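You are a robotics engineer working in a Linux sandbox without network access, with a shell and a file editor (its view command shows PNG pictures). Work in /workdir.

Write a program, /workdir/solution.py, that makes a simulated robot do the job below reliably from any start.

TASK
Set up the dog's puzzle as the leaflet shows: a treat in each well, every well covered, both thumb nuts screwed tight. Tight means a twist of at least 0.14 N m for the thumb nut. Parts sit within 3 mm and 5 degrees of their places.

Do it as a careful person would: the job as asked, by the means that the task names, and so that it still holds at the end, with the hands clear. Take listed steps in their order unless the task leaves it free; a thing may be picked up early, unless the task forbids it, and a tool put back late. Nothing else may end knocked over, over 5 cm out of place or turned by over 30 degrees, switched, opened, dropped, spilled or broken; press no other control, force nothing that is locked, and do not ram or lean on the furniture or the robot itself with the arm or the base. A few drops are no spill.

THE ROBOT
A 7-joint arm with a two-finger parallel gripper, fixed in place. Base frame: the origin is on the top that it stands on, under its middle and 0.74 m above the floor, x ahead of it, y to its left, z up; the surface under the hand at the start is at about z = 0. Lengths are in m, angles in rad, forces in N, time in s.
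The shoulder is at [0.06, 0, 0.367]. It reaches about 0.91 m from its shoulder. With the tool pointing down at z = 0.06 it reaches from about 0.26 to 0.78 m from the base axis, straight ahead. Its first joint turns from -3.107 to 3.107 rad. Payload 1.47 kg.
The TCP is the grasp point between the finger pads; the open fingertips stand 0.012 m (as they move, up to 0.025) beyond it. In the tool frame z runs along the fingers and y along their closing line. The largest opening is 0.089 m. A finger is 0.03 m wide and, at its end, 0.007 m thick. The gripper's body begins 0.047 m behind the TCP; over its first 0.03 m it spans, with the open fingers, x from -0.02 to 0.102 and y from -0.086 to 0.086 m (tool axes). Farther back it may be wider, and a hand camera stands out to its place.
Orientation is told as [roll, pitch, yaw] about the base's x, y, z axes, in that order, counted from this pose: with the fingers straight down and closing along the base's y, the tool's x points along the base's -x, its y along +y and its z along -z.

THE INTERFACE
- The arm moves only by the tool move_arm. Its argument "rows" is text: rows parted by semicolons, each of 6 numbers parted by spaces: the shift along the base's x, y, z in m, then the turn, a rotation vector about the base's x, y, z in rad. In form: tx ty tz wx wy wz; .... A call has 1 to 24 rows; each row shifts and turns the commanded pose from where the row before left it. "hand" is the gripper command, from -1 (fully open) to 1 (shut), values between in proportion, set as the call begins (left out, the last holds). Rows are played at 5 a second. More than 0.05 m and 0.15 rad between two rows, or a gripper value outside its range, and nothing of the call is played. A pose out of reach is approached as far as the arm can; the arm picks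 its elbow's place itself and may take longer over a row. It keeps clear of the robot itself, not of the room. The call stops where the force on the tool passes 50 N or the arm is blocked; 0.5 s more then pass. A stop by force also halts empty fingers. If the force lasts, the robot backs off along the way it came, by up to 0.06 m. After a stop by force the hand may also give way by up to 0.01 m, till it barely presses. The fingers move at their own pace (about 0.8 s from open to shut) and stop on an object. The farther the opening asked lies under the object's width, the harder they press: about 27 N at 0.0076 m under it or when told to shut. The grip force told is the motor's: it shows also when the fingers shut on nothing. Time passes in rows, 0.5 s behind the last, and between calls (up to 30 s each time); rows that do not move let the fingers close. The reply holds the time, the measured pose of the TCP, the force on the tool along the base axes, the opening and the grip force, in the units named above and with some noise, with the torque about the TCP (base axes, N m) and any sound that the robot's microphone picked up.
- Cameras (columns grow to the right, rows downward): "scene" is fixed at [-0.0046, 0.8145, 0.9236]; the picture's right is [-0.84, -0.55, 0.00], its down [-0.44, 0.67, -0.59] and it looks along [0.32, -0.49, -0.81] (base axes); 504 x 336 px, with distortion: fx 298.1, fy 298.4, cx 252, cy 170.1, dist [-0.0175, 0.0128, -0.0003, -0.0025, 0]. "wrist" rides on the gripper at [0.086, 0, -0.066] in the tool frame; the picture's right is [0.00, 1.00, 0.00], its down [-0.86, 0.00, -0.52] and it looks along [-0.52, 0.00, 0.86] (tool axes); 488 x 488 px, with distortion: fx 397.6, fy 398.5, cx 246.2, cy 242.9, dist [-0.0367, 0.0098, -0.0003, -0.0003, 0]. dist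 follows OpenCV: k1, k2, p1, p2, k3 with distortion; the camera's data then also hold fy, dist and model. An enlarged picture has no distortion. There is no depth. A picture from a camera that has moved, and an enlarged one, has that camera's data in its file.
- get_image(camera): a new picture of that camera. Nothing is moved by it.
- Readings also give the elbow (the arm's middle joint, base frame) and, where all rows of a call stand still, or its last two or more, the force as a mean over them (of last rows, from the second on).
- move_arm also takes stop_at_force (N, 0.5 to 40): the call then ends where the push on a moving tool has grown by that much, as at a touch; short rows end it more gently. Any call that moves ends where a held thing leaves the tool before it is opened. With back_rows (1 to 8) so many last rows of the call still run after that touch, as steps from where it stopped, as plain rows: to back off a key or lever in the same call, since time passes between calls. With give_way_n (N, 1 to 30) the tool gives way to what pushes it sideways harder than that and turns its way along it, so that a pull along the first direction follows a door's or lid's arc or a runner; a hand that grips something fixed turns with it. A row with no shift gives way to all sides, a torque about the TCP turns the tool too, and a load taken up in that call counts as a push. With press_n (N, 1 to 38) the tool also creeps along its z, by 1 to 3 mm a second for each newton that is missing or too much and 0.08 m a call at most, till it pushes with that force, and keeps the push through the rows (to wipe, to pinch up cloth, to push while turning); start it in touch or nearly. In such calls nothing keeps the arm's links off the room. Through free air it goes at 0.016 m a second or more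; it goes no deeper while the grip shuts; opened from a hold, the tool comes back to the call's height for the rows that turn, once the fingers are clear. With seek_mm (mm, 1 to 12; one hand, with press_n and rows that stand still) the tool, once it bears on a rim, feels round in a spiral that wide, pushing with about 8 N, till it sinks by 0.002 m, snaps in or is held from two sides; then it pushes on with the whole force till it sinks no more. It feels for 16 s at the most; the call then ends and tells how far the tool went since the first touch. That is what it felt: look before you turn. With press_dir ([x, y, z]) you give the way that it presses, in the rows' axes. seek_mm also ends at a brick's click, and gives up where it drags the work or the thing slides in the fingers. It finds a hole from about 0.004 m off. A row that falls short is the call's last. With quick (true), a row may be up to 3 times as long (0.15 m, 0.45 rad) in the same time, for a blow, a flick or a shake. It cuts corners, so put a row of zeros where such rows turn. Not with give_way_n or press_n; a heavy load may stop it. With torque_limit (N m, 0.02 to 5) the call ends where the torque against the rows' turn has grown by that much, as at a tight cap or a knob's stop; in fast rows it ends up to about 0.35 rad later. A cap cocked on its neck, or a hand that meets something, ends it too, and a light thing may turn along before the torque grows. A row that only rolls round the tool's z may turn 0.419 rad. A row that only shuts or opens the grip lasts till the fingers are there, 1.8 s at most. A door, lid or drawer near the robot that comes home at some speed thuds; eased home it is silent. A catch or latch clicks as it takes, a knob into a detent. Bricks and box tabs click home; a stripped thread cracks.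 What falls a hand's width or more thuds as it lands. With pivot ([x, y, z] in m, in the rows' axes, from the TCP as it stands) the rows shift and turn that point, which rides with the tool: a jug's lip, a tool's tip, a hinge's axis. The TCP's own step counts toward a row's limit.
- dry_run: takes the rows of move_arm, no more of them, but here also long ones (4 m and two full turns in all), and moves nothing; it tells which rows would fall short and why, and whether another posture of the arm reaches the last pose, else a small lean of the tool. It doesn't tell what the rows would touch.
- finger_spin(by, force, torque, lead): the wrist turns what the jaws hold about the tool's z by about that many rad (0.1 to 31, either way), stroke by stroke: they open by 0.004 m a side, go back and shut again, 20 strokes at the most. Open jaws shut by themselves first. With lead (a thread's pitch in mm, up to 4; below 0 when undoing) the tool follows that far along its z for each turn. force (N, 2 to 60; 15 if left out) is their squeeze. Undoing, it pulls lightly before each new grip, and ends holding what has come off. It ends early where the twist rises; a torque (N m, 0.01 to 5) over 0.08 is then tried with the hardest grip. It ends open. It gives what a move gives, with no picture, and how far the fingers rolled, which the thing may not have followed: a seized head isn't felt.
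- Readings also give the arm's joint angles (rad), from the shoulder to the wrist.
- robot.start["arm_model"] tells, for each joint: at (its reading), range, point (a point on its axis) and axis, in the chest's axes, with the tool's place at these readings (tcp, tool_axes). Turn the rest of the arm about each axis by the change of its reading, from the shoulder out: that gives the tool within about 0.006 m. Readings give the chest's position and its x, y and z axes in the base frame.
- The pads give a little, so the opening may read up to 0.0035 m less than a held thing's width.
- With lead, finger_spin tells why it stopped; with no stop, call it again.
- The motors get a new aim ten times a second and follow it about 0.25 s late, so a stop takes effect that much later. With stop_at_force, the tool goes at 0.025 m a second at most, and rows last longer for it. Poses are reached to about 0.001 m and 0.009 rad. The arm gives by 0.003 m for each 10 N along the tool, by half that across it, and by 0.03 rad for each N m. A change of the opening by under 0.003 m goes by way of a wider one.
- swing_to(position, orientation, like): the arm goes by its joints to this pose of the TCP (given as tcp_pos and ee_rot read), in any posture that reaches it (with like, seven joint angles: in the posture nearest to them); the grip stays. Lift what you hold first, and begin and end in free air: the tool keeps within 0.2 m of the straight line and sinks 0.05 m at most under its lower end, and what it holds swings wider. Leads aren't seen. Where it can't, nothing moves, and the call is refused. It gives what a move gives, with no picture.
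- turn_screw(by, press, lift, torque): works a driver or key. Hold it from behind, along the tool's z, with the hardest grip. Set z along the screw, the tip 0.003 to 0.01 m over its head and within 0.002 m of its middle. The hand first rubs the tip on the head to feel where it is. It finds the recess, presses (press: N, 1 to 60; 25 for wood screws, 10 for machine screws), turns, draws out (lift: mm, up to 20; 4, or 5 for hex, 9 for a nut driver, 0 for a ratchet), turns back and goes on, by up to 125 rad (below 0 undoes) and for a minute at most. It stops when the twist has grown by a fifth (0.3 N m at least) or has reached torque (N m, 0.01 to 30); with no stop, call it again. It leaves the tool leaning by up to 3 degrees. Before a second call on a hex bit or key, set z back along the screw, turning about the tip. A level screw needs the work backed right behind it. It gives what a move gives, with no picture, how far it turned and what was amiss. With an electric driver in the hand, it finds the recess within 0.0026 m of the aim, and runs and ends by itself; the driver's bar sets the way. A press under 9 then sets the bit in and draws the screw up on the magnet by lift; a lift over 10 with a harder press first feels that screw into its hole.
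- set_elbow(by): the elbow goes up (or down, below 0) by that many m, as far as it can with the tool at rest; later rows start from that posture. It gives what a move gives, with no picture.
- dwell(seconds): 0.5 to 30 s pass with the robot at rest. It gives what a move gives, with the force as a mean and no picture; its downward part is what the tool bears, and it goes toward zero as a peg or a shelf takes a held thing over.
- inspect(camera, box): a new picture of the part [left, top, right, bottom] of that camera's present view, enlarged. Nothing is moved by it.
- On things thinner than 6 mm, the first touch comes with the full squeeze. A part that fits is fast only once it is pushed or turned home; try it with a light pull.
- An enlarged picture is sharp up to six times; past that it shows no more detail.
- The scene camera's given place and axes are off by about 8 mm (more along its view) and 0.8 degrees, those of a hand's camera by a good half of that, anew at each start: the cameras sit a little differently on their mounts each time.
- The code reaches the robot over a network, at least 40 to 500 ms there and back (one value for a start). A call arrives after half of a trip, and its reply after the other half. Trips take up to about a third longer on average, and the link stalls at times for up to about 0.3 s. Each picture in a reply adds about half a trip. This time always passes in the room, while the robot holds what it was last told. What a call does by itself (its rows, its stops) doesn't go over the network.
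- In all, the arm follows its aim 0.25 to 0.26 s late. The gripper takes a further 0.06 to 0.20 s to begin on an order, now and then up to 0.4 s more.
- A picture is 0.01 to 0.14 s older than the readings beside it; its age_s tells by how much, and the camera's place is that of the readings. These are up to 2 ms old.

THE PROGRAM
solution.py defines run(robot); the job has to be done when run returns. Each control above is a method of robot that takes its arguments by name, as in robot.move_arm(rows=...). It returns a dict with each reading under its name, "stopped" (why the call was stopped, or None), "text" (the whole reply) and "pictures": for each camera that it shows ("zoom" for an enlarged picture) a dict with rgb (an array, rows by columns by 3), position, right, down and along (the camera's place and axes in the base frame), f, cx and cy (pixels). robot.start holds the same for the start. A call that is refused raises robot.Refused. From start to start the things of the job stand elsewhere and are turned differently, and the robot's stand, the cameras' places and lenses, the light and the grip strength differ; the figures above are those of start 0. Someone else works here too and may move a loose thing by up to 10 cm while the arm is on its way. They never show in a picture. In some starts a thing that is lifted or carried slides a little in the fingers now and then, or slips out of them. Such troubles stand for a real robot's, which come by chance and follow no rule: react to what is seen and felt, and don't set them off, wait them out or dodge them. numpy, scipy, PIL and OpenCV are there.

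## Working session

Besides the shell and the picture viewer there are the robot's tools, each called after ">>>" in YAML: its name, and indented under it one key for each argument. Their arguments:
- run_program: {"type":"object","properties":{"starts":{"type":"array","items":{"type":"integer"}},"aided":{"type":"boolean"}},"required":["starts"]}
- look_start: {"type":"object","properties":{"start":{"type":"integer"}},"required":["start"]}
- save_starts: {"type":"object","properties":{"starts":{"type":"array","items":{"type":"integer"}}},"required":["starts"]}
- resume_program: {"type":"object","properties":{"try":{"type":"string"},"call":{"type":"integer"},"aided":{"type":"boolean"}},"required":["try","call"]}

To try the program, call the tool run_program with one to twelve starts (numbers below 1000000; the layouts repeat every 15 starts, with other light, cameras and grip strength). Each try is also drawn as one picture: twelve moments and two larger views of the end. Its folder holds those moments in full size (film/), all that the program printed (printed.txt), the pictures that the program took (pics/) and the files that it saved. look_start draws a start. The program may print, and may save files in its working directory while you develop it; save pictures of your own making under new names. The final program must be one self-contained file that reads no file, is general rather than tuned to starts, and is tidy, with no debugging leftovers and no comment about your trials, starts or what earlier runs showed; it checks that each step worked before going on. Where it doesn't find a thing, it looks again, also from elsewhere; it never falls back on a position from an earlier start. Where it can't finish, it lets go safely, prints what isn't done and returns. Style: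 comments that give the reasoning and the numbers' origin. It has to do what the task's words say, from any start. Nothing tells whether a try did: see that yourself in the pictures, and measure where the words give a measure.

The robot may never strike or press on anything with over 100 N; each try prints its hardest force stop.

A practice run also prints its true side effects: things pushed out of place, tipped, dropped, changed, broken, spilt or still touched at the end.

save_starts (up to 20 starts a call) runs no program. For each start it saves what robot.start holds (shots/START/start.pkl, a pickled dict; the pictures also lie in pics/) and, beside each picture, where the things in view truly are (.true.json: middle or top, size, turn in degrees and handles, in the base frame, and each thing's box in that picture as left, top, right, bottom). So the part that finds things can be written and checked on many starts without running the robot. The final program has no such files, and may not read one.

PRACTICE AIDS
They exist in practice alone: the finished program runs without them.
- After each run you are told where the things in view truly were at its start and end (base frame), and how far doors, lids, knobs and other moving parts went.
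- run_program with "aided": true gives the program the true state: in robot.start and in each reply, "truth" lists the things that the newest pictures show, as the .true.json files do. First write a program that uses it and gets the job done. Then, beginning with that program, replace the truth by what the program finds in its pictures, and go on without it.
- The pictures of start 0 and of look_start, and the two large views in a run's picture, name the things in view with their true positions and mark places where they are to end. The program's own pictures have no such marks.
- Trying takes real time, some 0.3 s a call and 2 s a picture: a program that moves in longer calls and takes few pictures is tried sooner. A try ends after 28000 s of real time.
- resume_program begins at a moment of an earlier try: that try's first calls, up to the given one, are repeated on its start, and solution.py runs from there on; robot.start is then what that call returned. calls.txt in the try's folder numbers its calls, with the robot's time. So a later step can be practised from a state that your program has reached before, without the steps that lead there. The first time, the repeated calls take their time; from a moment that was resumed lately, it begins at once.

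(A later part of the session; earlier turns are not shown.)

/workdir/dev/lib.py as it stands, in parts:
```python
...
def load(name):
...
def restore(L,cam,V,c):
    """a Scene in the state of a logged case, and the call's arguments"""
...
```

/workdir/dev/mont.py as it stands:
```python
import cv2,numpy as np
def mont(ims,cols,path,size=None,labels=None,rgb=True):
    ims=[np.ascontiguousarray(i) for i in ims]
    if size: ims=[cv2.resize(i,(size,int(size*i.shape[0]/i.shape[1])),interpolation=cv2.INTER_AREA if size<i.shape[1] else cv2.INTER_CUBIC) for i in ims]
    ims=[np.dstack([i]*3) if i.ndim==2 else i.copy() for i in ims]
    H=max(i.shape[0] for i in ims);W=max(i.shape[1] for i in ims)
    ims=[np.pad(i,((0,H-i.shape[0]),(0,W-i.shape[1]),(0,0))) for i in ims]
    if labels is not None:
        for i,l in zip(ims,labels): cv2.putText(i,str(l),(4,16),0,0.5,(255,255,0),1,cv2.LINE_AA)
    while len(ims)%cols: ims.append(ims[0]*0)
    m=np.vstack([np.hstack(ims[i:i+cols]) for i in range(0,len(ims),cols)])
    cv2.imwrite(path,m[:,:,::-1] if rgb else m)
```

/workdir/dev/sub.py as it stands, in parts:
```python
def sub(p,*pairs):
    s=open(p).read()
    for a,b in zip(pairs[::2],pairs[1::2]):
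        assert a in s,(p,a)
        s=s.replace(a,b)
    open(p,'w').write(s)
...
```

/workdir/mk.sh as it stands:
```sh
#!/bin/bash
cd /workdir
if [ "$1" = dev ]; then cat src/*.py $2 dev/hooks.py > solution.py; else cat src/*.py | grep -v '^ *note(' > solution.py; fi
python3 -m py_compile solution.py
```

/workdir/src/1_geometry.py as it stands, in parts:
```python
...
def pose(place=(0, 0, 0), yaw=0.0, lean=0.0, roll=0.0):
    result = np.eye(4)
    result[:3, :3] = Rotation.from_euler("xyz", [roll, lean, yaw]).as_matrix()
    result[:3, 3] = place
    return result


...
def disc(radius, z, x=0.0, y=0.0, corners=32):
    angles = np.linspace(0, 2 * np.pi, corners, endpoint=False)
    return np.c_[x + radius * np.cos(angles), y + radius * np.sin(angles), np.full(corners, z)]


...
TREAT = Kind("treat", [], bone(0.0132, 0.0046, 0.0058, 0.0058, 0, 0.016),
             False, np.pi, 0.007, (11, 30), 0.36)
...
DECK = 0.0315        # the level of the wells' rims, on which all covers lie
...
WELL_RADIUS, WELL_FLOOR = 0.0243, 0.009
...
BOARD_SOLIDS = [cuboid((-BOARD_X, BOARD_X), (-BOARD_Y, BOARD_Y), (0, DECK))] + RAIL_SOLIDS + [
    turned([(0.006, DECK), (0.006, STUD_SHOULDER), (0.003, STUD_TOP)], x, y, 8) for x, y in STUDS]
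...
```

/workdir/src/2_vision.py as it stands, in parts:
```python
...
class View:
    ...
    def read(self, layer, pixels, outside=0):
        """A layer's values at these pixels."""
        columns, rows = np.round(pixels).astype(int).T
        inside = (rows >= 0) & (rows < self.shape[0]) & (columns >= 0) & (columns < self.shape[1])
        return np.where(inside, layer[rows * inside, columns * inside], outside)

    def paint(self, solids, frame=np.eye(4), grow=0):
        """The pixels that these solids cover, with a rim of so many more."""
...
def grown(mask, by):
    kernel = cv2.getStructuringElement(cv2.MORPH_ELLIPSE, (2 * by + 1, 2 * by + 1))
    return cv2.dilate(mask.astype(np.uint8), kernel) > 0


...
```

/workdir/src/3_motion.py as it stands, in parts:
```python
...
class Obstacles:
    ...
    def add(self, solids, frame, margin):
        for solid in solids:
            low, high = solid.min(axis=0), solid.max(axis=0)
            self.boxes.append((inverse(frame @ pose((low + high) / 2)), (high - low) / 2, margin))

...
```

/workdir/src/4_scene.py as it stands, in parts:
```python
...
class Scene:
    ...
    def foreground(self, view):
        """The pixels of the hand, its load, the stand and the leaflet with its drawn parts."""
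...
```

```bash
cd /workdir && cat dev/hooks.py dev/lib.py dev/sub.py
```

```text
# ---- dev hooks
import pickle as _pk, time as _tm, traceback as _tb
_LOG=[]
_real_run=run
class _Spy:
    def __init__(s,rb): s._rb=rb; s.start=rb.start; s.Refused=rb.Refused; s.last=rb.start
    def __getattr__(s,n):
        f=getattr(s._rb,n)
        def g(**k):
            r=f(**k)
            import sys
            st=[]; fr=sys._getframe(1)
            while fr and len(st)<5: st.append(fr.f_code.co_name); fr=fr.f_back
            if 'tcp_pos' in r: s.last=r
            _LOG.append(dict(n=len(_LOG)+1,call=n,args=k,stack=st,reply=r,gap=s.last['finger_gap']))
            return r
        return g
def run(robot):
    np.set_printoptions(precision=1,suppress=True,linewidth=160)
    try: _real_run(_Spy(robot))
    except Exception: print(_tb.format_exc()[-900:])
    finally: _pk.dump(dict(start=robot.start,log=_LOG,notes=_NOTES,cases=_CASES),open('log.pkl','wb'))
_NOTES=[]
def _plain(a):
    if isinstance(a,(list,tuple)): return [_plain(x) for x in a]
    if isinstance(a,Fit): return dict(share=round(float(a.share),2),misfit=round(float(a.misfit),2),values=a.values.copy())
    if isinstance(a,np.ndarray): return a.copy()
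    if isinstance(a,(Thing,Slot,Kind,Exception)): return str(getattr(a,'name',None) or getattr(getattr(a,'kind',None),'name',None) or a)
    return a
def note(*a):
    _NOTES.append([len(_LOG)]+_plain(a))
    if a[0] in ('setback',): print(len(_LOG),*_plain(a))
_t0=_tm.time()
_CASES=[]
_pic=Scene.picture
def _picture(self):
    v=_pic(self); v.n=len(_LOG); return v
Scene.picture=_picture
def _pack(a):
    if isinstance(a,View): return ('view',a.n)
    if isinstance(a,Slot): return ('slot',a.name)
    if isinstance(a,Thing): return ('thing',a.kind.name,a.pose.copy(),a.match)
    if isinstance(a,Kind): return ('kind',a.name)
    if isinstance(a,list): return ('list',[_pack(x) for x in a])
    return ('raw',a)
def _snap(name):
    f=getattr(Scene,name)
    def g(self,*a,**k):
        c=lambda x: None if x is None else x.copy()
        st=dict(n=len(_LOG),name=name,leaflet=c(self.leaflet),board=c(self.board),mount=self.camera.mount.copy(),gains=self.camera.gains.copy(),
                slots=[(c(s.lying),s.tight,s.done) for s in self.slots],held=_pack(self.held),taken=c(self.taken),loose=_pack(self.loose),args=_pack(list(a)),kw=k)
        _CASES.append(st)
        r=f(self,*a,**k); st['result']=r if isinstance(r,(bool,np.bool_)) else None
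        return r
    setattr(Scene,name,g)
for _n in ('measure','measure_held','measure_fitted','track_board','notice'): _snap(_n)
import sys,pickle,glob
sys.path.insert(0,'dev')
from mont import mont
def note(*a): pass
for f in sorted(glob.glob('src/*.py')): exec(open(f).read())
np.set_printoptions(precision=1,suppress=True,linewidth=200)
class Lazy(dict):
    def __getitem__(s,n):
        e,last,cam=dict.__getitem__(s,n)
        v=View(list(e['reply']['pictures'].values())[0],cam,reading_pose(last),e['gap']); v.truth=e['reply'].get('truth'); v.n=n
        return v
def load(name):
    L=pickle.load(open(sorted(glob.glob(f'runs/{name}*'),key=len)[0]+'/log.pkl','rb'))
    cam=Camera(L['start']); V=Lazy()
    last=L['start']
    for e in L['log']:
        if 'tcp_pos' in e['reply']: last=e['reply']
        if e['call'] in('get_image','inspect'): V[e['n']]=(e,last,cam)
    cam.balance([V[n] for n in list(V)[:5]])
    for n in L['notes']:
        if n[1]=='calibration': cam.mount=cam.mount@twist(n[2]['values'][:6])
    return L,cam,V
def overlay(view,items,scale=3,box=None):
    im=cv2.resize(np.clip(view.rgb*view.camera.gains*1.3,0,255).astype(np.uint8),None,fx=scale,fy=scale,interpolation=cv2.INTER_CUBIC)
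    for px,col in items:
        for p in px: cv2.circle(im,tuple(np.round((p+0.5)*scale-0.5).astype(int)),1,col,-1)
    if box: im=im[box[1]*scale:box[3]*scale,box[0]*scale:box[2]*scale]
    return im
def part_px(view,kind,frame):
    T=inverse(view.pose)@frame; p,_=outline(view,kind.solids,T); return view.pixels(moved(T,p))
def finger_px(view):
    T=inverse(view.pose)@view.tool; p,_=outline(view,finger_solids(view.gap),T); return view.pixels(moved(T,p))
KN={k.name:k for k in KINDS}
def restore(L,cam,V,c):
    """a Scene in the state of a logged case, and the call's arguments"""
    sc=Scene.__new__(Scene); sc.camera=cam; cam.mount=c['mount']; cam.gains=c['gains']
    sc.slots=leaflet_steps(); sc.leaflet=c['leaflet']; sc.board=c['board']; sc.taken=c['taken']
    for s,(l,t,d) in zip(sc.slots,c['slots']): s.lying,s.tight,s.done=(None if l is None else l.copy()),t,d
    def un(a):
        if a[0]=='view': return V[a[1]]
        if a[0]=='slot': return [s for s in sc.slots if s.name==a[1]][0]
        if a[0]=='thing': return Thing(KN[a[1]],a[2].copy(),a[3])
        if a[0]=='kind': return KN[a[1]]
        if a[0]=='list': return [un(x) for x in a[1]]
        return a[1]
    sc.held=un(c['held']); sc.loose=un(c['loose'])
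    return sc,un(c['args'])
def case(name,n,what):
    L,cam,V=load(name)
    return restore(L,cam,V,[c for c in L['cases'] if c['n']==n and c['name']==what][0])
def sub(p,*pairs):
    s=open(p).read()
    for a,b in zip(pairs[::2],pairs[1::2]):
        assert a in s,(p,a)
        s=s.replace(a,b)
    open(p,'w').write(s)
def between(p,a,b,new):
    s=open(p).read(); i=s.index(a); j=s.index(b,i+1) if b else len(s)
    open(p,'w').write(s[:i]+new+s[j:])
```

```bash
cd /workdir && ./mk.sh dev && df -h . | tail -1 && du -sh runs
```

```text
/dev/vda        252G  4.1G   78G   6% /
2.7G	runs
```

>>> run_program:
  starts: [45,43,31,34,39,48,52,44,51,40,42,47]
  aided: true

```text
start 45: the program ran to its end; ended at 77 s after 43 calls; force stops 0; side effects: none; picture: runs/025_start45/film.png
truly, at the start (base frame, m): puzzle board middle [0.301, 0.297, 0.025], turned -89.0 degrees; bone treat middle [0.224, 0.683, 0.008], turned 106.0 degrees; bone treat middle [0.155, 0.23, 0.008], turned 106.0 degrees; bone treat middle [0.222, 0.552, 0.012], turned 90.0 degrees; bone treat middle [0.158, 0.383, 0.008], turned -61.0 degrees; bone treat middle [0.144, 0.493, 0.008], turned 103.0 degrees; puzzle slider middle [0.449, -0.118, 0.014], turned 28.0 degrees; swing cover middle [0.179, -0.131, 0.015], turned 22.0 degrees; puzzle slider middle [0.212, 0.048, 0.014], turned 122.0 degrees; swing cover middle [0.411, 0.042, 0.015], turned 57.0 degrees; bone block middle [0.463, 0.222, 0.016], turned -95.0 degrees; thumb nut middle [0.418, 0.679, 0.008], turned -134.0 degrees; thumb nut middle [0.477, 0.461, 0.008], turned -92.0 degrees; treat tray middle [0.313, 0.533, 0.005], turned -90.0 degrees
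truly, at the end (base frame, m): puzzle board middle [0.301, 0.297, 0.025], turned -89.0 degrees; bone treat middle [0.224, 0.683, 0.008], turned 106.0 degrees; bone treat middle [0.155, 0.23, 0.008], turned 106.0 degrees; bone treat middle [0.222, 0.552, 0.012], turned 90.0 degrees; bone treat middle [0.158, 0.383, 0.008], turned -61.0 degrees; bone treat middle [0.144, 0.493, 0.008], turned 103.0 degrees; puzzle slider middle [0.449, -0.118, 0.014], turned 28.0 degrees; swing cover middle [0.179, -0.131, 0.015], turned 22.0 degrees; swing cover middle [0.411, 0.042, 0.015], turned 57.0 degrees; bone block middle [0.463, 0.222, 0.016], turned -95.0 degrees; thumb nut middle [0.418, 0.679, 0.008], turned -134.0 degrees; thumb nut middle [0.477, 0.461, 0.008], turned -92.0 degrees; treat tray middle [0.313, 0.533, 0.005], turned -90.0 degrees
"solution.py", line 1903, in run
    try: _real_run(_Spy(robot))
         ~~~~~~~~~^^^^^^^^^^^^^
  File "solution.py", line 1878, in run
    job.do()
    ~~~~~~^^
  File "solution.py", line 1859, in do
    self.fill_all()
    ~~~~~~~~~~~~~^^
  File "solution.py", line 1855, in fill_all
    self.persist(self.fill, slot)
    ~~~~~~~~~~~~^^^^^^^^^^^^^^^^^
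  File "solution.py", line 1846, in persist
    return step(*arguments)
  File "solution.py", line 1819, in fill
    self.fetch(slot)
    ~~~~~~~~~~^^^^^^
  File "solution.py", line 1638, in fetch
    thing, view = scene.examine(thing)
                  ~~~~~~~~~~~~~^^^^^^^
  File "solution.py", line 1328, in examine
    shown += [thing] * (thing in self.loose and thing.match > 0)  # glare may hide its colour
             ~~~~~~~~^~~~~~~~~~~~~~~~~~~~~~~~~~~~~~~~~~~~~~~~~~~
TypeError: can't multiply sequence by non-int of type 'numpy.bool'

start 43: the program ran to its end; ended at 73 s after 43 calls; force stops 0; side effects: none; picture: runs/025_start43/film.png
truly, at the start (base frame, m): puzzle board middle [0.35, 0.25, 0.025], turned 0.0 degrees; bone treat middle [0.398, 0.079, 0.008], turned 42.0 degrees; bone treat middle [0.27, 0.04, 0.008], turned 172.0 degrees; bone treat middle [0.052, 0.308, 0.012], turned 43.0 degrees; bone treat middle [0.323, 0.375, 0.008], turned -141.0 degrees; bone treat middle [0.156, 0.391, 0.008], turned -131.0 degrees; puzzle slider middle [0.539, 0.074, 0.014], turned 148.0 degrees; swing cover middle [0.706, 0.206, 0.015], turned -46.0 degrees; puzzle slider middle [0.556, 0.221, 0.014], turned 21.0 degrees; swing cover middle [0.789, 0.381, 0.015], turned 23.0 degrees; bone block middle [0.591, 0.35, 0.016], turned 48.0 degrees; thumb nut middle [0.235, 0.387, 0.008], turned -44.0 degrees; thumb nut middle [0.034, 0.467, 0.008], turned 43.0 degrees; treat tray middle [0.076, 0.281, 0.005], turned -13.0 degrees; dog puzzle leaflet middle [0.299, 0.55, 0.133], turned 4.0 degrees
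truly, at the end (base frame, m): puzzle board middle [0.35, 0.25, 0.025], turned 0.0 degrees; bone treat middle [0.398, 0.079, 0.008], turned 42.0 degrees; bone treat middle [0.27, 0.04, 0.008], turned 172.0 degrees; bone treat middle [0.052, 0.308, 0.012], turned 43.0 degrees; bone treat middle [0.323, 0.375, 0.008], turned -141.0 degrees; bone treat middle [0.156, 0.391, 0.008], turned -131.0 degrees; puzzle slider middle [0.539, 0.074, 0.014], turned 148.0 degrees; swing cover middle [0.706, 0.206, 0.015], turned -46.0 degrees; puzzle slider middle [0.556, 0.221, 0.014], turned 21.0 degrees; swing cover middle [0.789, 0.381, 0.015], turned 23.0 degrees; bone block middle [0.591, 0.35, 0.016], turned 48.0 degrees; thumb nut middle [0.235, 0.387, 0.008], turned -44.0 degrees; thumb nut middle [0.034, 0.467, 0.008], turned 43.0 degrees; dog puzzle leaflet middle [0.299, 0.55, 0.133], turned 4.0 degrees; treat tray middle [0.076, 0.281, 0.005], turned -13.0 degrees
"solution.py", line 1903, in run
    try: _real_run(_Spy(robot))
         ~~~~~~~~~^^^^^^^^^^^^^
  File "solution.py", line 1878, in run
    job.do()
    ~~~~~~^^
  File "solution.py", line 1859, in do
    self.fill_all()
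    ~~~~~~~~~~~~~^^
  File "solution.py", line 1855, in fill_all
    self.persist(self.fill, slot)
    ~~~~~~~~~~~~^^^^^^^^^^^^^^^^^
  File "solution.py", line 1846, in persist
    return step(*arguments)
  File "solution.py", line 1819, in fill
    self.fetch(slot)
    ~~~~~~~~~~^^^^^^
  File "solution.py", line 1638, in fetch
    thing, view = scene.examine(thing)
                  ~~~~~~~~~~~~~^^^^^^^
  File "solution.py", line 1328, in examine
    shown += [thing] * (thing in self.loose and thing.match > 0)  # glare may hide its colour
             ~~~~~~~~^~~~~~~~~~~~~~~~~~~~~~~~~~~~~~~~~~~~~~~~~~~
TypeError: can't multiply sequence by non-int of type 'numpy.bool'

start 31: the program ran to its end; ended at 84 s after 42 calls; force stops 0; side effects: none; picture: runs/025_start31/film.png
truly, at the start (base frame, m): puzzle board middle [0.333, -0.163, 0.025], turned 141.0 degrees; bone treat middle [0.38, 0.111, 0.008], turned 154.0 degrees; bone treat middle [0.239, 0.201, 0.012], turned 124.0 degrees; bone treat middle [0.185, 0.284, 0.008], turned 175.0 degrees; bone treat middle [0.537, 0.022, 0.008], turned 175.0 degrees; bone treat middle [0.474, -0.019, 0.008], turned 96.0 degrees; puzzle slider middle [0.645, -0.361, 0.014], turned -60.0 degrees; swing cover middle [0.598, -0.504, 0.015], turned -161.0 degrees; puzzle slider middle [0.547, -0.261, 0.014], turned 32.0 degrees; swing cover middle [0.639, -0.186, 0.015], turned 148.0 degrees; bone block middle [0.774, -0.293, 0.016], turned 70.0 degrees; thumb nut middle [0.465, 0.068, 0.008], turned -168.0 degrees; thumb nut middle [0.352, 0.249, 0.008], turned 124.0 degrees; dog puzzle leaflet middle [0.644, 0.137, 0.133], turned -45.0 degrees; treat tray middle [0.222, 0.12, 0.005], turned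 -43.0 degrees
truly, at the end (base frame, m): puzzle board middle [0.333, -0.163, 0.025], turned 141.0 degrees; bone treat middle [0.38, 0.111, 0.008], turned 154.0 degrees; bone treat middle [0.239, 0.201, 0.012], turned 124.0 degrees; bone treat middle [0.185, 0.284, 0.008], turned 175.0 degrees; bone treat middle [0.537, 0.022, 0.008], turned 175.0 degrees; bone treat middle [0.474, -0.019, 0.008], turned 96.0 degrees; puzzle slider middle [0.645, -0.361, 0.014], turned -60.0 degrees; swing cover middle [0.598, -0.504, 0.015], turned -161.0 degrees; puzzle slider middle [0.547, -0.261, 0.014], turned 32.0 degrees; swing cover middle [0.639, -0.186, 0.015], turned 148.0 degrees; bone block middle [0.774, -0.293, 0.016], turned 70.0 degrees; thumb nut middle [0.465, 0.068, 0.008], turned -168.0 degrees; thumb nut middle [0.352, 0.249, 0.008], turned 124.0 degrees; dog puzzle leaflet middle [0.644, 0.137, 0.133], turned -45.0 degrees; treat tray middle [0.222, 0.12, 0.005], turned -43.0 degrees
"solution.py", line 1903, in run
    try: _real_run(_Spy(robot))
         ~~~~~~~~~^^^^^^^^^^^^^
  File "solution.py", line 1878, in run
    job.do()
    ~~~~~~^^
  File "solution.py", line 1859, in do
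    self.fill_all()
    ~~~~~~~~~~~~~^^
  File "solution.py", line 1855, in fill_all
    self.persist(self.fill, slot)
    ~~~~~~~~~~~~^^^^^^^^^^^^^^^^^
  File "solution.py", line 1846, in persist
    return step(*arguments)
  File "solution.py", line 1819, in fill
    self.fetch(slot)
    ~~~~~~~~~~^^^^^^
  File "solution.py", line 1638, in fetch
    thing, view = scene.examine(thing)
                  ~~~~~~~~~~~~~^^^^^^^
  File "solution.py", line 1328, in examine
    shown += [thing] * (thing in self.loose and thing.match > 0)  # glare may hide its colour
             ~~~~~~~~^~~~~~~~~~~~~~~~~~~~~~~~~~~~~~~~~~~~~~~~~~~
TypeError: can't multiply sequence by non-int of type 'numpy.bool'

start 34: the program ran to its end; ended at 76 s after 43 calls; force stops 0; side effects: none; picture: runs/025_start34/film.png
truly, at the start (base frame, m): puzzle board middle [0.431, 0.123, 0.025], turned -40.0 degrees; bone treat middle [0.593, 0.009, 0.008], turned 46.0 degrees; bone treat middle [0.337, -0.043, 0.008], turned 67.0 degrees; bone treat middle [0.61, 0.263, 0.012], turned 137.0 degrees; bone treat middle [0.642, 0.052, 0.008], turned -106.0 degrees; bone treat middle [0.385, -0.12, 0.008], turned -108.0 degrees; puzzle slider middle [0.175, 0.108, 0.014], turned -7.0 degrees; swing cover middle [0.142, -0.15, 0.015], turned -146.0 degrees; puzzle slider middle [0.247, 0.002, 0.014], turned 79.0 degrees; swing cover middle [0.181, -0.281, 0.015], turned 108.0 degrees; bone block middle [0.29, -0.164, 0.016], turned -114.0 degrees; thumb nut middle [0.737, 0.355, 0.008], turned -124.0 degrees; thumb nut middle [0.783, 0.322, 0.008], turned -61.0 degrees; dog puzzle leaflet middle [0.681, -0.112, 0.133], turned -135.0 degrees; treat tray middle [0.589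, 0.283, 0.005], turned -139.0 degrees
truly, at the end (base frame, m): puzzle board middle [0.431, 0.123, 0.025], turned -40.0 degrees; bone treat middle [0.593, 0.009, 0.008], turned 46.0 degrees; bone treat middle [0.337, -0.043, 0.008], turned 67.0 degrees; bone treat middle [0.61, 0.263, 0.012], turned 137.0 degrees; bone treat middle [0.642, 0.052, 0.008], turned -106.0 degrees; bone treat middle [0.385, -0.12, 0.008], turned -108.0 degrees; puzzle slider middle [0.175, 0.108, 0.014], turned -7.0 degrees; swing cover middle [0.142, -0.15, 0.015], turned -146.0 degrees; puzzle slider middle [0.247, 0.002, 0.014], turned 79.0 degrees; swing cover middle [0.181, -0.281, 0.015], turned 108.0 degrees; bone block middle [0.29, -0.164, 0.016], turned -114.0 degrees; thumb nut middle [0.737, 0.355, 0.008], turned -124.0 degrees; thumb nut middle [0.783, 0.322, 0.008], turned -61.0 degrees; dog puzzle leaflet middle [0.681, -0.112, 0.133], turned -135.0 degrees; treat tray middle [0.589, 0.283, 0.005], turned -139.0 degrees
"solution.py", line 1903, in run
    try: _real_run(_Spy(robot))
         ~~~~~~~~~^^^^^^^^^^^^^
  File "solution.py", line 1878, in run
    job.do()
    ~~~~~~^^
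  File "solution.py", line 1859, in do
    self.fill_all()
    ~~~~~~~~~~~~~^^
  File "solution.py", line 1855, in fill_all
    self.persist(self.fill, slot)
    ~~~~~~~~~~~~^^^^^^^^^^^^^^^^^
  File "solution.py", line 1846, in persist
    return step(*arguments)
  File "solution.py", line 1819, in fill
    self.fetch(slot)
    ~~~~~~~~~~^^^^^^
  File "solution.py", line 1638, in fetch
    thing, view = scene.examine(thing)
                  ~~~~~~~~~~~~~^^^^^^^
  File "solution.py", line 1328, in examine
    shown += [thing] * (thing in self.loose and thing.match > 0)  # glare may hide its colour
             ~~~~~~~~^~~~~~~~~~~~~~~~~~~~~~~~~~~~~~~~~~~~~~~~~~~
TypeError: can't multiply sequence by non-int of type 'numpy.bool'

start 39: the program ran to its end; ended at 74 s after 43 calls; force stops 0; side effects: none; picture: runs/025_start39/film.png
truly, at the start (base frame, m): puzzle board middle [0.305, -0.39, 0.025], turned -92.0 degrees; bone treat middle [0.155, -0.214, 0.008], turned 45.0 degrees; bone treat middle [0.446, -0.442, 0.008], turned -47.0 degrees; bone treat middle [0.281, -0.118, 0.012], turned 113.0 degrees; bone treat middle [0.481, -0.354, 0.008], turned 43.0 degrees; puzzle slider middle [0.455, -0.523, 0.014], turned 26.0 degrees; swing cover middle [0.45, -0.691, 0.015], turned -64.0 degrees; puzzle slider middle [0.125, -0.313, 0.014], turned -114.0 degrees; swing cover middle [0.325, -0.646, 0.015], turned -62.0 degrees; bone block middle [0.146, -0.74, 0.016], turned -56.0 degrees; thumb nut middle [0.31, -0.001, 0.008], turned -79.0 degrees; treat tray middle [0.305, -0.14, 0.005], turned -95.0 degrees
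truly, at the end (base frame, m): puzzle board middle [0.305, -0.39, 0.025], turned -92.0 degrees; bone treat middle [0.155, -0.214, 0.008], turned 45.0 degrees; bone treat middle [0.48, -0.085, 0.008], turned 101.0 degrees; bone treat middle [0.446, -0.442, 0.008], turned -47.0 degrees; bone treat middle [0.281, -0.118, 0.012], turned 113.0 degrees; bone treat middle [0.481, -0.354, 0.008], turned 43.0 degrees; puzzle slider middle [0.455, -0.523, 0.014], turned 26.0 degrees; swing cover middle [0.45, -0.691, 0.015], turned -64.0 degrees; puzzle slider middle [0.125, -0.313, 0.014], turned -114.0 degrees; swing cover middle [0.325, -0.646, 0.015], turned -62.0 degrees; bone block middle [0.146, -0.74, 0.016], turned -56.0 degrees; thumb nut middle [0.31, -0.001, 0.008], turned -79.0 degrees; thumb nut middle [0.461, 0.055, 0.008], turned 104.0 degrees; dog puzzle leaflet middle [0.624, -0.308, 0.133], turned -90.0 degrees; treat tray middle [0.305, -0.14, 0.005], turned -95.0 degrees
"solution.py", line 1903, in run
    try: _real_run(_Spy(robot))
         ~~~~~~~~~^^^^^^^^^^^^^
  File "solution.py", line 1878, in run
    job.do()
    ~~~~~~^^
  File "solution.py", line 1859, in do
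    self.fill_all()
    ~~~~~~~~~~~~~^^
  File "solution.py", line 1855, in fill_all
    self.persist(self.fill, slot)
    ~~~~~~~~~~~~^^^^^^^^^^^^^^^^^
  File "solution.py", line 1846, in persist
    return step(*arguments)
  File "solution.py", line 1819, in fill
    self.fetch(slot)
    ~~~~~~~~~~^^^^^^
  File "solution.py", line 1638, in fetch
    thing, view = scene.examine(thing)
                  ~~~~~~~~~~~~~^^^^^^^
  File "solution.py", line 1328, in examine
    shown += [thing] * (thing in self.loose and thing.match > 0)  # glare may hide its colour
             ~~~~~~~~^~~~~~~~~~~~~~~~~~~~~~~~~~~~~~~~~~~~~~~~~~~
TypeError: can't multiply sequence by non-int of type 'numpy.bool'

start 48: the program ran to its end; ended at 78 s after 39 calls; force stops 0; side effects: none; picture: runs/025_start48/film.png
truly, at the start (base frame, m): puzzle board middle [0.443, -0.147, 0.025], turned -46.0 degrees; bone treat middle [0.381, 0.237, 0.008], turned 162.0 degrees; bone treat middle [0.228, 0.047, 0.012], turned -50.0 degrees; bone treat middle [0.197, -0.139, 0.008], turned 139.0 degrees; bone treat middle [0.334, 0.055, 0.012], turned 23.0 degrees; bone treat middle [0.279, -0.191, 0.008], turned -173.0 degrees; puzzle slider middle [0.32, -0.313, 0.014], turned 86.0 degrees; swing cover middle [0.577, -0.409, 0.015], turned -115.0 degrees; puzzle slider middle [0.726, -0.17, 0.014], turned 17.0 degrees; swing cover middle [0.707, -0.298, 0.015], turned 155.0 degrees; bone block middle [0.492, 0.018, 0.016], turned -65.0 degrees; thumb nut middle [0.444, 0.114, 0.008], turned 124.0 degrees; thumb nut middle [0.193, 0.212, 0.008], turned -171.0 degrees; dog puzzle leaflet middle [0.618, 0.123, 0.133], turned -45.0 degrees; treat tray middle [0.251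, 0.039, 0.005], turned -45.0 degrees
truly, at the end (base frame, m): puzzle board middle [0.443, -0.147, 0.025], turned -46.0 degrees; bone treat middle [0.381, 0.237, 0.008], turned 162.0 degrees; bone treat middle [0.228, 0.047, 0.012], turned -50.0 degrees; bone treat middle [0.197, -0.139, 0.008], turned 139.0 degrees; bone treat middle [0.334, 0.055, 0.012], turned 23.0 degrees; bone treat middle [0.279, -0.191, 0.008], turned -173.0 degrees; puzzle slider middle [0.32, -0.313, 0.014], turned 86.0 degrees; swing cover middle [0.577, -0.409, 0.015], turned -115.0 degrees; puzzle slider middle [0.726, -0.17, 0.014], turned 17.0 degrees; swing cover middle [0.707, -0.298, 0.015], turned 155.0 degrees; bone block middle [0.492, 0.018, 0.016], turned -65.0 degrees; thumb nut middle [0.444, 0.114, 0.008], turned 124.0 degrees; thumb nut middle [0.193, 0.212, 0.008], turned -171.0 degrees; treat tray middle [0.251, 0.039, 0.005], turned -45.0 degrees; dog puzzle leaflet middle [0.618, 0.123, 0.133], turned -45.0 degrees
"solution.py", line 1903, in run
    try: _real_run(_Spy(robot))
         ~~~~~~~~~^^^^^^^^^^^^^
  File "solution.py", line 1878, in run
    job.do()
    ~~~~~~^^
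  File "solution.py", line 1859, in do
    self.fill_all()
    ~~~~~~~~~~~~~^^
  File "solution.py", line 1855, in fill_all
    self.persist(self.fill, slot)
    ~~~~~~~~~~~~^^^^^^^^^^^^^^^^^
  File "solution.py", line 1846, in persist
    return step(*arguments)
  File "solution.py", line 1819, in fill
    self.fetch(slot)
    ~~~~~~~~~~^^^^^^
  File "solution.py", line 1638, in fetch
    thing, view = scene.examine(thing)
                  ~~~~~~~~~~~~~^^^^^^^
  File "solution.py", line 1328, in examine
    shown += [thing] * (thing in self.loose and thing.match > 0)  # glare may hide its colour
             ~~~~~~~~^~~~~~~~~~~~~~~~~~~~~~~~~~~~~~~~~~~~~~~~~~~
TypeError: can't multiply sequence by non-int of type 'numpy.bool'

start 52: the program ran to its end; ended at 67 s after 40 calls; force stops 0; side effects: none; picture: runs/025_start52/film.png
truly, at the start (base frame, m): puzzle board middle [0.453, -0.117, 0.025], turned -45.0 degrees; bone treat middle [0.207, 0.28, 0.008], turned 136.0 degrees; bone treat middle [0.265, 0.074, 0.012], turned -62.0 degrees; bone treat middle [0.501, 0.021, 0.008], turned 94.0 degrees; bone treat middle [0.311, -0.026, 0.008], turned 50.0 degrees; bone treat middle [0.587, -0.023, 0.008], turned -141.0 degrees; puzzle slider middle [0.32, -0.203, 0.014], turned -150.0 degrees; swing cover middle [0.571, -0.452, 0.015], turned -101.0 degrees; puzzle slider middle [0.382, -0.362, 0.014], turned 91.0 degrees; swing cover middle [0.708, -0.296, 0.015], turned -145.0 degrees; bone block middle [0.672, -0.106, 0.016], turned 0.0 degrees; thumb nut middle [0.171, 0.12, 0.008], turned -58.0 degrees; thumb nut middle [0.381, 0.237, 0.008], turned -66.0 degrees; dog puzzle leaflet middle [0.66, 0.155, 0.133], turned -46.0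 degrees; treat tray middle [0.286, 0.074, 0.005], turned -45.0 degrees
truly, at the end (base frame, m): puzzle board middle [0.453, -0.117, 0.025], turned -45.0 degrees; bone treat middle [0.265, 0.074, 0.012], turned -62.0 degrees; bone treat middle [0.501, 0.021, 0.008], turned 94.0 degrees; bone treat middle [0.311, -0.026, 0.008], turned 50.0 degrees; bone treat middle [0.587, -0.023, 0.008], turned -141.0 degrees; puzzle slider middle [0.32, -0.203, 0.014], turned -150.0 degrees; swing cover middle [0.571, -0.452, 0.015], turned -101.0 degrees; puzzle slider middle [0.382, -0.362, 0.014], turned 91.0 degrees; swing cover middle [0.708, -0.296, 0.015], turned -145.0 degrees; bone block middle [0.672, -0.106, 0.016], turned 0.0 degrees; thumb nut middle [0.171, 0.12, 0.008], turned -58.0 degrees; thumb nut middle [0.381, 0.237, 0.008], turned -66.0 degrees; treat tray middle [0.286, 0.074, 0.005], turned -45.0 degrees; dog puzzle leaflet middle [0.66, 0.155, 0.133], turned -46.0 degrees
"solution.py", line 1903, in run
    try: _real_run(_Spy(robot))
         ~~~~~~~~~^^^^^^^^^^^^^
  File "solution.py", line 1878, in run
    job.do()
    ~~~~~~^^
  File "solution.py", line 1859, in do
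    self.fill_all()
    ~~~~~~~~~~~~~^^
  File "solution.py", line 1855, in fill_all
    self.persist(self.fill, slot)
    ~~~~~~~~~~~~^^^^^^^^^^^^^^^^^
  File "solution.py", line 1846, in persist
    return step(*arguments)
  File "solution.py", line 1819, in fill
    self.fetch(slot)
    ~~~~~~~~~~^^^^^^
  File "solution.py", line 1638, in fetch
    thing, view = scene.examine(thing)
                  ~~~~~~~~~~~~~^^^^^^^
  File "solution.py", line 1328, in examine
    shown += [thing] * (thing in self.loose and thing.match > 0)  # glare may hide its colour
             ~~~~~~~~^~~~~~~~~~~~~~~~~~~~~~~~~~~~~~~~~~~~~~~~~~~
TypeError: can't multiply sequence by non-int of type 'numpy.bool'

start 44: the program ran to its end; ended at 74 s after 40 calls; force stops 0; side effects: none; picture: runs/025_start44/film.png
truly, at the start (base frame, m): puzzle board middle [0.297, -0.308, 0.025], turned -90.0 degrees; bone treat middle [0.448, -0.279, 0.008], turned 137.0 degrees; bone treat middle [0.276, -0.015, 0.012], turned -72.0 degrees; bone treat middle [0.457, -0.118, 0.008], turned -56.0 degrees; bone treat middle [0.372, -0.087, 0.012], turned -154.0 degrees; bone treat middle [0.35, 0.081, 0.008], turned -36.0 degrees; puzzle slider middle [0.298, -0.689, 0.014], turned -149.0 degrees; swing cover middle [0.079, -0.586, 0.015], turned 18.0 degrees; puzzle slider middle [0.228, -0.529, 0.014], turned 6.0 degrees; swing cover middle [0.466, -0.563, 0.015], turned 46.0 degrees; bone block middle [0.446, -0.404, 0.016], turned 11.0 degrees; thumb nut middle [0.281, 0.129, 0.008], turned -93.0 degrees; thumb nut middle [0.468, 0.108, 0.008], turned 168.0 degrees; dog puzzle leaflet middle [0.615, -0.224, 0.133], turned -92.0 degrees; treat tray middle [0.287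, -0.062, 0.005], turned -83.0 degrees
truly, at the end (base frame, m): puzzle board middle [0.297, -0.308, 0.025], turned -90.0 degrees; bone treat middle [0.448, -0.279, 0.008], turned 137.0 degrees; bone treat middle [0.276, -0.015, 0.012], turned -72.0 degrees; bone treat middle [0.457, -0.118, 0.008], turned -56.0 degrees; bone treat middle [0.372, -0.087, 0.012], turned -154.0 degrees; bone treat middle [0.35, 0.081, 0.008], turned -36.0 degrees; puzzle slider middle [0.298, -0.689, 0.014], turned -149.0 degrees; swing cover middle [0.079, -0.586, 0.015], turned 18.0 degrees; puzzle slider middle [0.228, -0.529, 0.014], turned 6.0 degrees; swing cover middle [0.466, -0.563, 0.015], turned 46.0 degrees; bone block middle [0.446, -0.404, 0.016], turned 11.0 degrees; thumb nut middle [0.281, 0.129, 0.008], turned -93.0 degrees; thumb nut middle [0.468, 0.108, 0.008], turned 168.0 degrees; treat tray middle [0.287, -0.062, 0.005], turned -83.0 degrees; dog puzzle leaflet middle [0.615, -0.224, 0.133], turned -92.0 degrees
"solution.py", line 1903, in run
    try: _real_run(_Spy(robot))
         ~~~~~~~~~^^^^^^^^^^^^^
  File "solution.py", line 1878, in run
    job.do()
    ~~~~~~^^
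  File "solution.py", line 1859, in do
    self.fill_all()
    ~~~~~~~~~~~~~^^
  File "solution.py", line 1855, in fill_all
    self.persist(self.fill, slot)
    ~~~~~~~~~~~~^^^^^^^^^^^^^^^^^
  File "solution.py", line 1846, in persist
    return step(*arguments)
  File "solution.py", line 1819, in fill
    self.fetch(slot)
    ~~~~~~~~~~^^^^^^
  File "solution.py", line 1638, in fetch
    thing, view = scene.examine(thing)
                  ~~~~~~~~~~~~~^^^^^^^
  File "solution.py", line 1328, in examine
    shown += [thing] * (thing in self.loose and thing.match > 0)  # glare may hide its colour
             ~~~~~~~~^~~~~~~~~~~~~~~~~~~~~~~~~~~~~~~~~~~~~~~~~~~
TypeError: can't multiply sequence by non-int of type 'numpy.bool'

start 51: the program ran to its end; ended at 76 s after 41 calls; force stops 0; side effects: none; picture: runs/025_start51/film.png
truly, at the start (base frame, m): puzzle board middle [0.539, -0.247, 0.025], turned -54.0 degrees; bone treat middle [0.364, 0.078, 0.012], turned -178.0 degrees; bone treat middle [0.493, 0.15, 0.008], turned 156.0 degrees; bone treat middle [0.214, 0.21, 0.008], turned 151.0 degrees; bone treat middle [0.418, 0.34, 0.008], turned 130.0 degrees; bone treat middle [0.443, 0.201, 0.008], turned -2.0 degrees; puzzle slider middle [0.751, -0.332, 0.014], turned 30.0 degrees; swing cover middle [0.647, -0.489, 0.015], turned -17.0 degrees; puzzle slider middle [0.516, 0.059, 0.014], turned 93.0 degrees; swing cover middle [0.63, -0.009, 0.015], turned -66.0 degrees; bone block middle [0.443, -0.003, 0.016], turned 38.0 degrees; thumb nut middle [0.2, -0.118, 0.008], turned 1.0 degrees; thumb nut middle [0.294, -0.168, 0.008], turned 62.0 degrees
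truly, at the end (base frame, m): puzzle board middle [0.539, -0.247, 0.025], turned -54.0 degrees; bone treat middle [0.364, 0.078, 0.012], turned -178.0 degrees; bone treat middle [0.493, 0.15, 0.008], turned 156.0 degrees; bone treat middle [0.214, 0.21, 0.008], turned 151.0 degrees; bone treat middle [0.418, 0.34, 0.008], turned 130.0 degrees; bone treat middle [0.443, 0.201, 0.008], turned -2.0 degrees; puzzle slider middle [0.751, -0.332, 0.014], turned 30.0 degrees; swing cover middle [0.647, -0.489, 0.015], turned -17.0 degrees; puzzle slider middle [0.516, 0.059, 0.014], turned 93.0 degrees; swing cover middle [0.63, -0.009, 0.015], turned -66.0 degrees; bone block middle [0.443, -0.003, 0.016], turned 38.0 degrees; thumb nut middle [0.2, -0.118, 0.008], turned 1.0 degrees; thumb nut middle [0.294, -0.168, 0.008], turned 62.0 degrees; treat tray middle [0.336, 0.1, 0.005], turned -47.0 degrees; dog puzzle leaflet middle [0.652, 0.217, 0.133], turned -46.0 degrees
"solution.py", line 1903, in run
    try: _real_run(_Spy(robot))
         ~~~~~~~~~^^^^^^^^^^^^^
  File "solution.py", line 1878, in run
    job.do()
    ~~~~~~^^
  File "solution.py", line 1859, in do
    self.fill_all()
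    ~~~~~~~~~~~~~^^
  File "solution.py", line 1855, in fill_all
    self.persist(self.fill, slot)
    ~~~~~~~~~~~~^^^^^^^^^^^^^^^^^
  File "solution.py", line 1846, in persist
    return step(*arguments)
  File "solution.py", line 1819, in fill
    self.fetch(slot)
    ~~~~~~~~~~^^^^^^
  File "solution.py", line 1638, in fetch
    thing, view = scene.examine(thing)
                  ~~~~~~~~~~~~~^^^^^^^
  File "solution.py", line 1328, in examine
    shown += [thing] * (thing in self.loose and thing.match > 0)  # glare may hide its colour
             ~~~~~~~~^~~~~~~~~~~~~~~~~~~~~~~~~~~~~~~~~~~~~~~~~~~
TypeError: can't multiply sequence by non-int of type 'numpy.bool'

start 40: the program ran to its end; ended at 80 s after 44 calls; force stops 0; side effects: none; picture: runs/025_start40/film.png
truly, at the start (base frame, m): puzzle board middle [0.328, 0.301, 0.025], turned -7.0 degrees; bone treat middle [0.188, 0.123, 0.008], turned -164.0 degrees; bone treat middle [0.268, 0.439, 0.008], turned 22.0 degrees; bone treat middle [0.195, 0.485, 0.008], turned -83.0 degrees; bone treat middle [-0.006, 0.294, 0.012], turned 71.0 degrees; bone treat middle [0.016, 0.377, 0.012], turned -124.0 degrees; puzzle slider middle [0.524, 0.121, 0.014], turned 84.0 degrees; swing cover middle [0.722, 0.18, 0.015], turned 48.0 degrees; puzzle slider middle [0.388, 0.106, 0.014], turned 39.0 degrees; swing cover middle [0.709, 0.394, 0.015], turned 18.0 degrees; bone block middle [0.585, 0.367, 0.016], turned -55.0 degrees; thumb nut middle [-0.02, 0.516, 0.008], turned 61.0 degrees; thumb nut middle [0.065, 0.477, 0.008], turned 43.0 degrees; dog puzzle leaflet middle [0.25, 0.624, 0.133], turned 0.0 degrees; treat tray middle [0.05, 0.305, 0.005], turned 0.0 degrees
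truly, at the end (base frame, m): puzzle board middle [0.328, 0.301, 0.025], turned -7.0 degrees; bone treat middle [0.188, 0.123, 0.008], turned -164.0 degrees; bone treat middle [0.268, 0.439, 0.008], turned 22.0 degrees; bone treat middle [0.195, 0.485, 0.008], turned -83.0 degrees; bone treat middle [-0.006, 0.294, 0.012], turned 71.0 degrees; bone treat middle [0.016, 0.377, 0.012], turned -124.0 degrees; puzzle slider middle [0.524, 0.121, 0.014], turned 84.0 degrees; swing cover middle [0.722, 0.18, 0.015], turned 48.0 degrees; puzzle slider middle [0.388, 0.106, 0.014], turned 39.0 degrees; swing cover middle [0.709, 0.394, 0.015], turned 18.0 degrees; bone block middle [0.585, 0.367, 0.016], turned -55.0 degrees; thumb nut middle [-0.02, 0.516, 0.008], turned 61.0 degrees; thumb nut middle [0.065, 0.477, 0.008], turned 43.0 degrees; dog puzzle leaflet middle [0.25, 0.624, 0.133], turned 0.0 degrees; treat tray middle [0.05, 0.305, 0.005], turned 0.0 degrees
"solution.py", line 1903, in run
    try: _real_run(_Spy(robot))
         ~~~~~~~~~^^^^^^^^^^^^^
  File "solution.py", line 1878, in run
    job.do()
    ~~~~~~^^
  File "solution.py", line 1859, in do
    self.fill_all()
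    ~~~~~~~~~~~~~^^
  File "solution.py", line 1855, in fill_all
    self.persist(self.fill, slot)
    ~~~~~~~~~~~~^^^^^^^^^^^^^^^^^
  File "solution.py", line 1846, in persist
    return step(*arguments)
  File "solution.py", line 1819, in fill
    self.fetch(slot)
    ~~~~~~~~~~^^^^^^
  File "solution.py", line 1638, in fetch
    thing, view = scene.examine(thing)
                  ~~~~~~~~~~~~~^^^^^^^
  File "solution.py", line 1328, in examine
    shown += [thing] * (thing in self.loose and thing.match > 0)  # glare may hide its colour
             ~~~~~~~~^~~~~~~~~~~~~~~~~~~~~~~~~~~~~~~~~~~~~~~~~~~
TypeError: can't multiply sequence by non-int of type 'numpy.bool'

start 42: the simulator could not run this start; take another

start 47: the program ran to its end; ended at 81 s after 46 calls; force stops 0; side effects: none; picture: runs/025_start47/film.png
truly, at the start (base frame, m): puzzle board middle [0.389, -0.035, 0.025], turned -45.0 degrees; bone treat middle [0.234, 0.386, 0.008], turned 41.0 degrees; bone treat middle [0.365, 0.203, 0.008], turned -178.0 degrees; bone treat middle [0.184, -0.169, 0.008], turned -88.0 degrees; bone treat middle [0.401, 0.134, 0.008], turned 49.0 degrees; bone treat middle [0.542, 0.029, 0.008], turned 81.0 degrees; puzzle slider middle [0.39, -0.241, 0.014], turned -52.0 degrees; swing cover middle [0.809, -0.273, 0.015], turned -169.0 degrees; puzzle slider middle [0.514, -0.208, 0.014], turned -105.0 degrees; swing cover middle [0.792, -0.108, 0.015], turned -169.0 degrees; bone block middle [0.632, -0.075, 0.016], turned 20.0 degrees; thumb nut middle [0.356, 0.272, 0.008], turned -46.0 degrees; dog puzzle leaflet middle [0.617, 0.197, 0.133], turned -45.0 degrees; treat tray middle [0.216, 0.145, 0.005],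 turned -45.0 degrees
truly, at the end (base frame, m): puzzle board middle [0.389, -0.035, 0.025], turned -45.0 degrees; bone treat middle [0.234, 0.386, 0.008], turned 41.0 degrees; bone treat middle [0.365, 0.203, 0.008], turned -178.0 degrees; bone treat middle [0.184, -0.169, 0.008], turned -88.0 degrees; bone treat middle [0.401, 0.134, 0.008], turned 49.0 degrees; bone treat middle [0.542, 0.029, 0.008], turned 81.0 degrees; puzzle slider middle [0.39, -0.241, 0.014], turned -52.0 degrees; swing cover middle [0.809, -0.273, 0.015], turned -169.0 degrees; puzzle slider middle [0.514, -0.208, 0.014], turned -105.0 degrees; swing cover middle [0.792, -0.108, 0.015], turned -169.0 degrees; bone block middle [0.632, -0.075, 0.016], turned 20.0 degrees; thumb nut middle [0.356, 0.272, 0.008], turned -46.0 degrees; dog puzzle leaflet middle [0.617, 0.197, 0.133], turned -45.0 degrees; treat tray middle [0.216, 0.145, 0.005], turned -45.0 degrees
"solution.py", line 1903, in run
    try: _real_run(_Spy(robot))
         ~~~~~~~~~^^^^^^^^^^^^^
  File "solution.py", line 1878, in run
    job.do()
    ~~~~~~^^
  File "solution.py", line 1859, in do
    self.fill_all()
    ~~~~~~~~~~~~~^^
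  File "solution.py", line 1855, in fill_all
    self.persist(self.fill, slot)
    ~~~~~~~~~~~~^^^^^^^^^^^^^^^^^
  File "solution.py", line 1846, in persist
    return step(*arguments)
  File "solution.py", line 1819, in fill
    self.fetch(slot)
    ~~~~~~~~~~^^^^^^
  File "solution.py", line 1638, in fetch
    thing, view = scene.examine(thing)
                  ~~~~~~~~~~~~~^^^^^^^
  File "solution.py", line 1328, in examine
    shown += [thing] * (thing in self.loose and thing.match > 0)  # glare may hide its colour
             ~~~~~~~~^~~~~~~~~~~~~~~~~~~~~~~~~~~~~~~~~~~~~~~~~~~
TypeError: can't multiply sequence by non-int of type 'numpy.bool'
```

```bash
cd /workdir && rm -rf runs/025_* && python3 - <<'E'
exec(open('dev/sub.py').read())
sub('src/4_scene.py',"""            shown += [thing] * (thing in self.loose and thing.match > 0)  # glare may hide its colour
""","""            if thing in self.loose and thing.match > 0:  # glare may hide its colour
                shown.append(thing)
""")
E
python3 dev/slips.py 02 2>&1 | tail -30; ls runs | tr '\n' ' '; cat dev/slips.py | head -30
```

```text
021_start11 118 swing cover ['travel', 'bring'] after 2.9 s; from [716.5 149.7  36.6] at [714.1 149.9  79.7] in board [-201.5 -271.7   79.2]
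023_start16 312 swing cover ['line', 'set_down'] after 18.5 s; from [ 573.1 -510.6   37.6] at [ 247.5 -359.7   87.3] in board [-57.  206.9  87.2]
023_start17 300 swing cover ['travel', 'set_down'] after 12.7 s; from [ 781.6 -276.8   38.8] at [ 538.6 -324.5  119.9] in board [310.4 -98.  119.4]
024_start25 291 swing cover ['travel', 'set_down'] after 12.3 s; from [728.6 400.4  40. ] at [590.1 238.9 122.6] in board [267.6 -26.7 122.1]
002_start1 003_start1 004_start1 005_start1 006_start8 007_start8 008_start1 010_start4 011_start0 011_start10 011_start11 011_start12 011_start2 011_start5 011_start6 011_start9 012_start0 012_start11 012_start12 012_start5 012_start6 013_start0 014_start0 015_start0 016_start0 017_start0 018_start0 019_start0 020_start0 021_start11 022_start1 022_start11 022_start12 022_start5 023_start16 023_start17 023_start18 023_start19 023_start21 023_start22 023_start23 023_start24 024_start20 024_start23 024_start25 024_start26 024_start27 024_start28 024_start29 024_start30 024_start32 024_start33 024_start36 024_start37 exec(open("/workdir/dev/lib.py").read())
for r in [r for a in sys.argv[1:] for r in sorted(glob.glob(f'runs/{a}*'))]:
    try: L=pickle.load(open(r+'/log.pkl','rb'))
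    except Exception: continue
    if not isinstance(L,dict) or 'notes' not in L: continue
    t0=0;p0=np.zeros(3)
    grips=[n for n in L['notes'] if n[1]=='grip']
    for e in L['log']:
        R=e['reply']
        if 'tcp_pos' not in R: continue
        if e['call']=='move_arm' and e['args'].get('hand')==1.0: t0=R['time']; p0=np.array(R['tcp_pos'])
        if 'left the tool' in (R.get('stopped') or ''):
            g=[n for n in grips if n[0]<e['n']]
            b=[n[2] for n in L['notes'] if n[1]=='track' and n[0]<e['n']]
            print(r[5:],e['n'],g[-1][2] if g else '',e['stack'][1:3],'after',round(R['time']-t0,1),'s; from',1000*p0,'at',1000*np.array(R['tcp_pos']),'in board',1000*moved(inverse(b[-1]),R['tcp_pos']) if b else '')
```

```bash
cd /workdir && cat > dev/hues.py <<'E'
exec(open('dev/lib.py').read())
import os
rows=[]
for r in sorted(glob.glob('runs/024_*')):
    L,cam,V=load(os.path.basename(r))
    acc={}
    cs=[c for c in L['cases'] if c['name']=='measure_fitted' and c['result']]
    seen=set()
    for c in cs:
        sc,(slot,view)=restore(L,cam,V,c)
        if (slot.name) in seen: continue
        seen.add(slot.name)
        fg=sc.foreground(view)
        er=lambda m: ~grown(~m,3)
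        own=er(view.paint(slot.kind.solids,sc.board@slot.lying))&~fg
        if slot.kind is TREAT: own&=view.paint([disc(WELL_RADIUS-0.002,DECK,*slot.pose[:2,3])],sc.board)
        wood=er(view.paint(BOARD_SOLIDS,sc.board))&~fg
        for s in sc.slots:
            if s.lying is not None: wood&=~view.paint(s.kind.solids,sc.board@s.lying,8)
        acc.setdefault(slot.kind.name,[]).append(np.c_[view.hue[own],view.saturation[own]])
        acc.setdefault('wood',[]).append(np.c_[view.hue[wood],view.saturation[wood]][::20])
    out=os.path.basename(r)[4:]
    for k in ('wood','treat','swing cover','bone block'):
        if k in acc:
            a=np.vstack(acc[k]); h=np.percentile(a[:,0],[1,10,50,90,99]); s=np.percentile(a[:,1],[10,50,90])
            out+=f' | {k[:5]} h '+' '.join(f'{x:.0f}' for x in h)+' s '+' '.join(f'{100*x:.0f}' for x in s)
    print(out)
E
python3 dev/hues.py
```

```text
start20 | wood h 28 33 36 38 42 s 40 48 64 | treat h 18 20 21 22 23 s 53 55 63 | swing h 21 24 26 27 58 s 54 79 85 | bone  h 45 45 47 48 48 s 74 78 82
start23 | wood h 29 33 35 37 40 s 43 50 66 | treat h 19 19 20 21 22 s 53 55 58 | swing h 22 23 24 26 57 s 52 74 85 | bone  h 42 44 46 47 47 s 65 75 85
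start25 | wood h 31 35 37 40 46 s 42 51 65 | treat h 20 21 22 23 28 s 52 55 57 | swing h 23 24 26 27 57 s 47 75 90 | bone  h 43 46 47 48 49 s 76 82 87
start26 | wood h 29 34 37 39 44 s 41 46 62 | treat h 17 20 22 23 24 s 53 55 60 | swing h 23 24 25 27 60 s 62 75 85 | bone  h 38 44 46 48 48 s 52 71 90
start27 | wood h 28 34 37 40 45 s 38 47 62 | treat h 18 20 21 22 23 s 53 55 59 | swing h 22 24 26 28 64 s 57 79 85 | bone  h 38 43 46 47 48 s 61 67 87
start28 | wood h 30 34 36 39 44 s 44 52 67 | treat h 20 20 21 22 23 s 51 54 57
start29 | wood h 26 33 36 39 43 s 43 51 71 | treat h 19 20 21 22 24 s 54 57 60 | swing h 22 23 25 26 56 s 46 70 87 | bone  h 40 45 47 48 48 s 66 76 87
start30 | wood h 27 33 36 39 44 s 45 50 66 | treat h 19 20 21 22 23 s 52 54 57
start32 | wood h 29 34 37 40 46 s 41 50 68 | treat h 20 21 21 22 24 s 51 54 57 | swing h 23 24 26 27 67 s 46 77 88 | bone  h 42 45 47 49 49 s 65 78 86
start33 | wood h 28 34 36 39 43 s 43 51 66 | treat h 19 20 21 22 24 s 53 55 57 | swing h 23 24 26 28 60 s 52 81 85 | bone  h 43 45 47 48 48 s 69 78 86
start36 | wood h 29 34 37 39 45 s 42 50 67 | treat h 20 21 22 23 24 s 53 55 57 | swing h 23 24 25 26 54 s 48 69 87 | bone  h 42 45 47 48 48 s 72 80 87
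start37 | wood h 30 34 36 39 42 s 41 49 65 | treat h 20 20 21 22 24 s 51 54 56 | swing h 23 24 26 28 59 s 50 80 85 | bone  h 42 45 47 48 48 s 72 77 81
```

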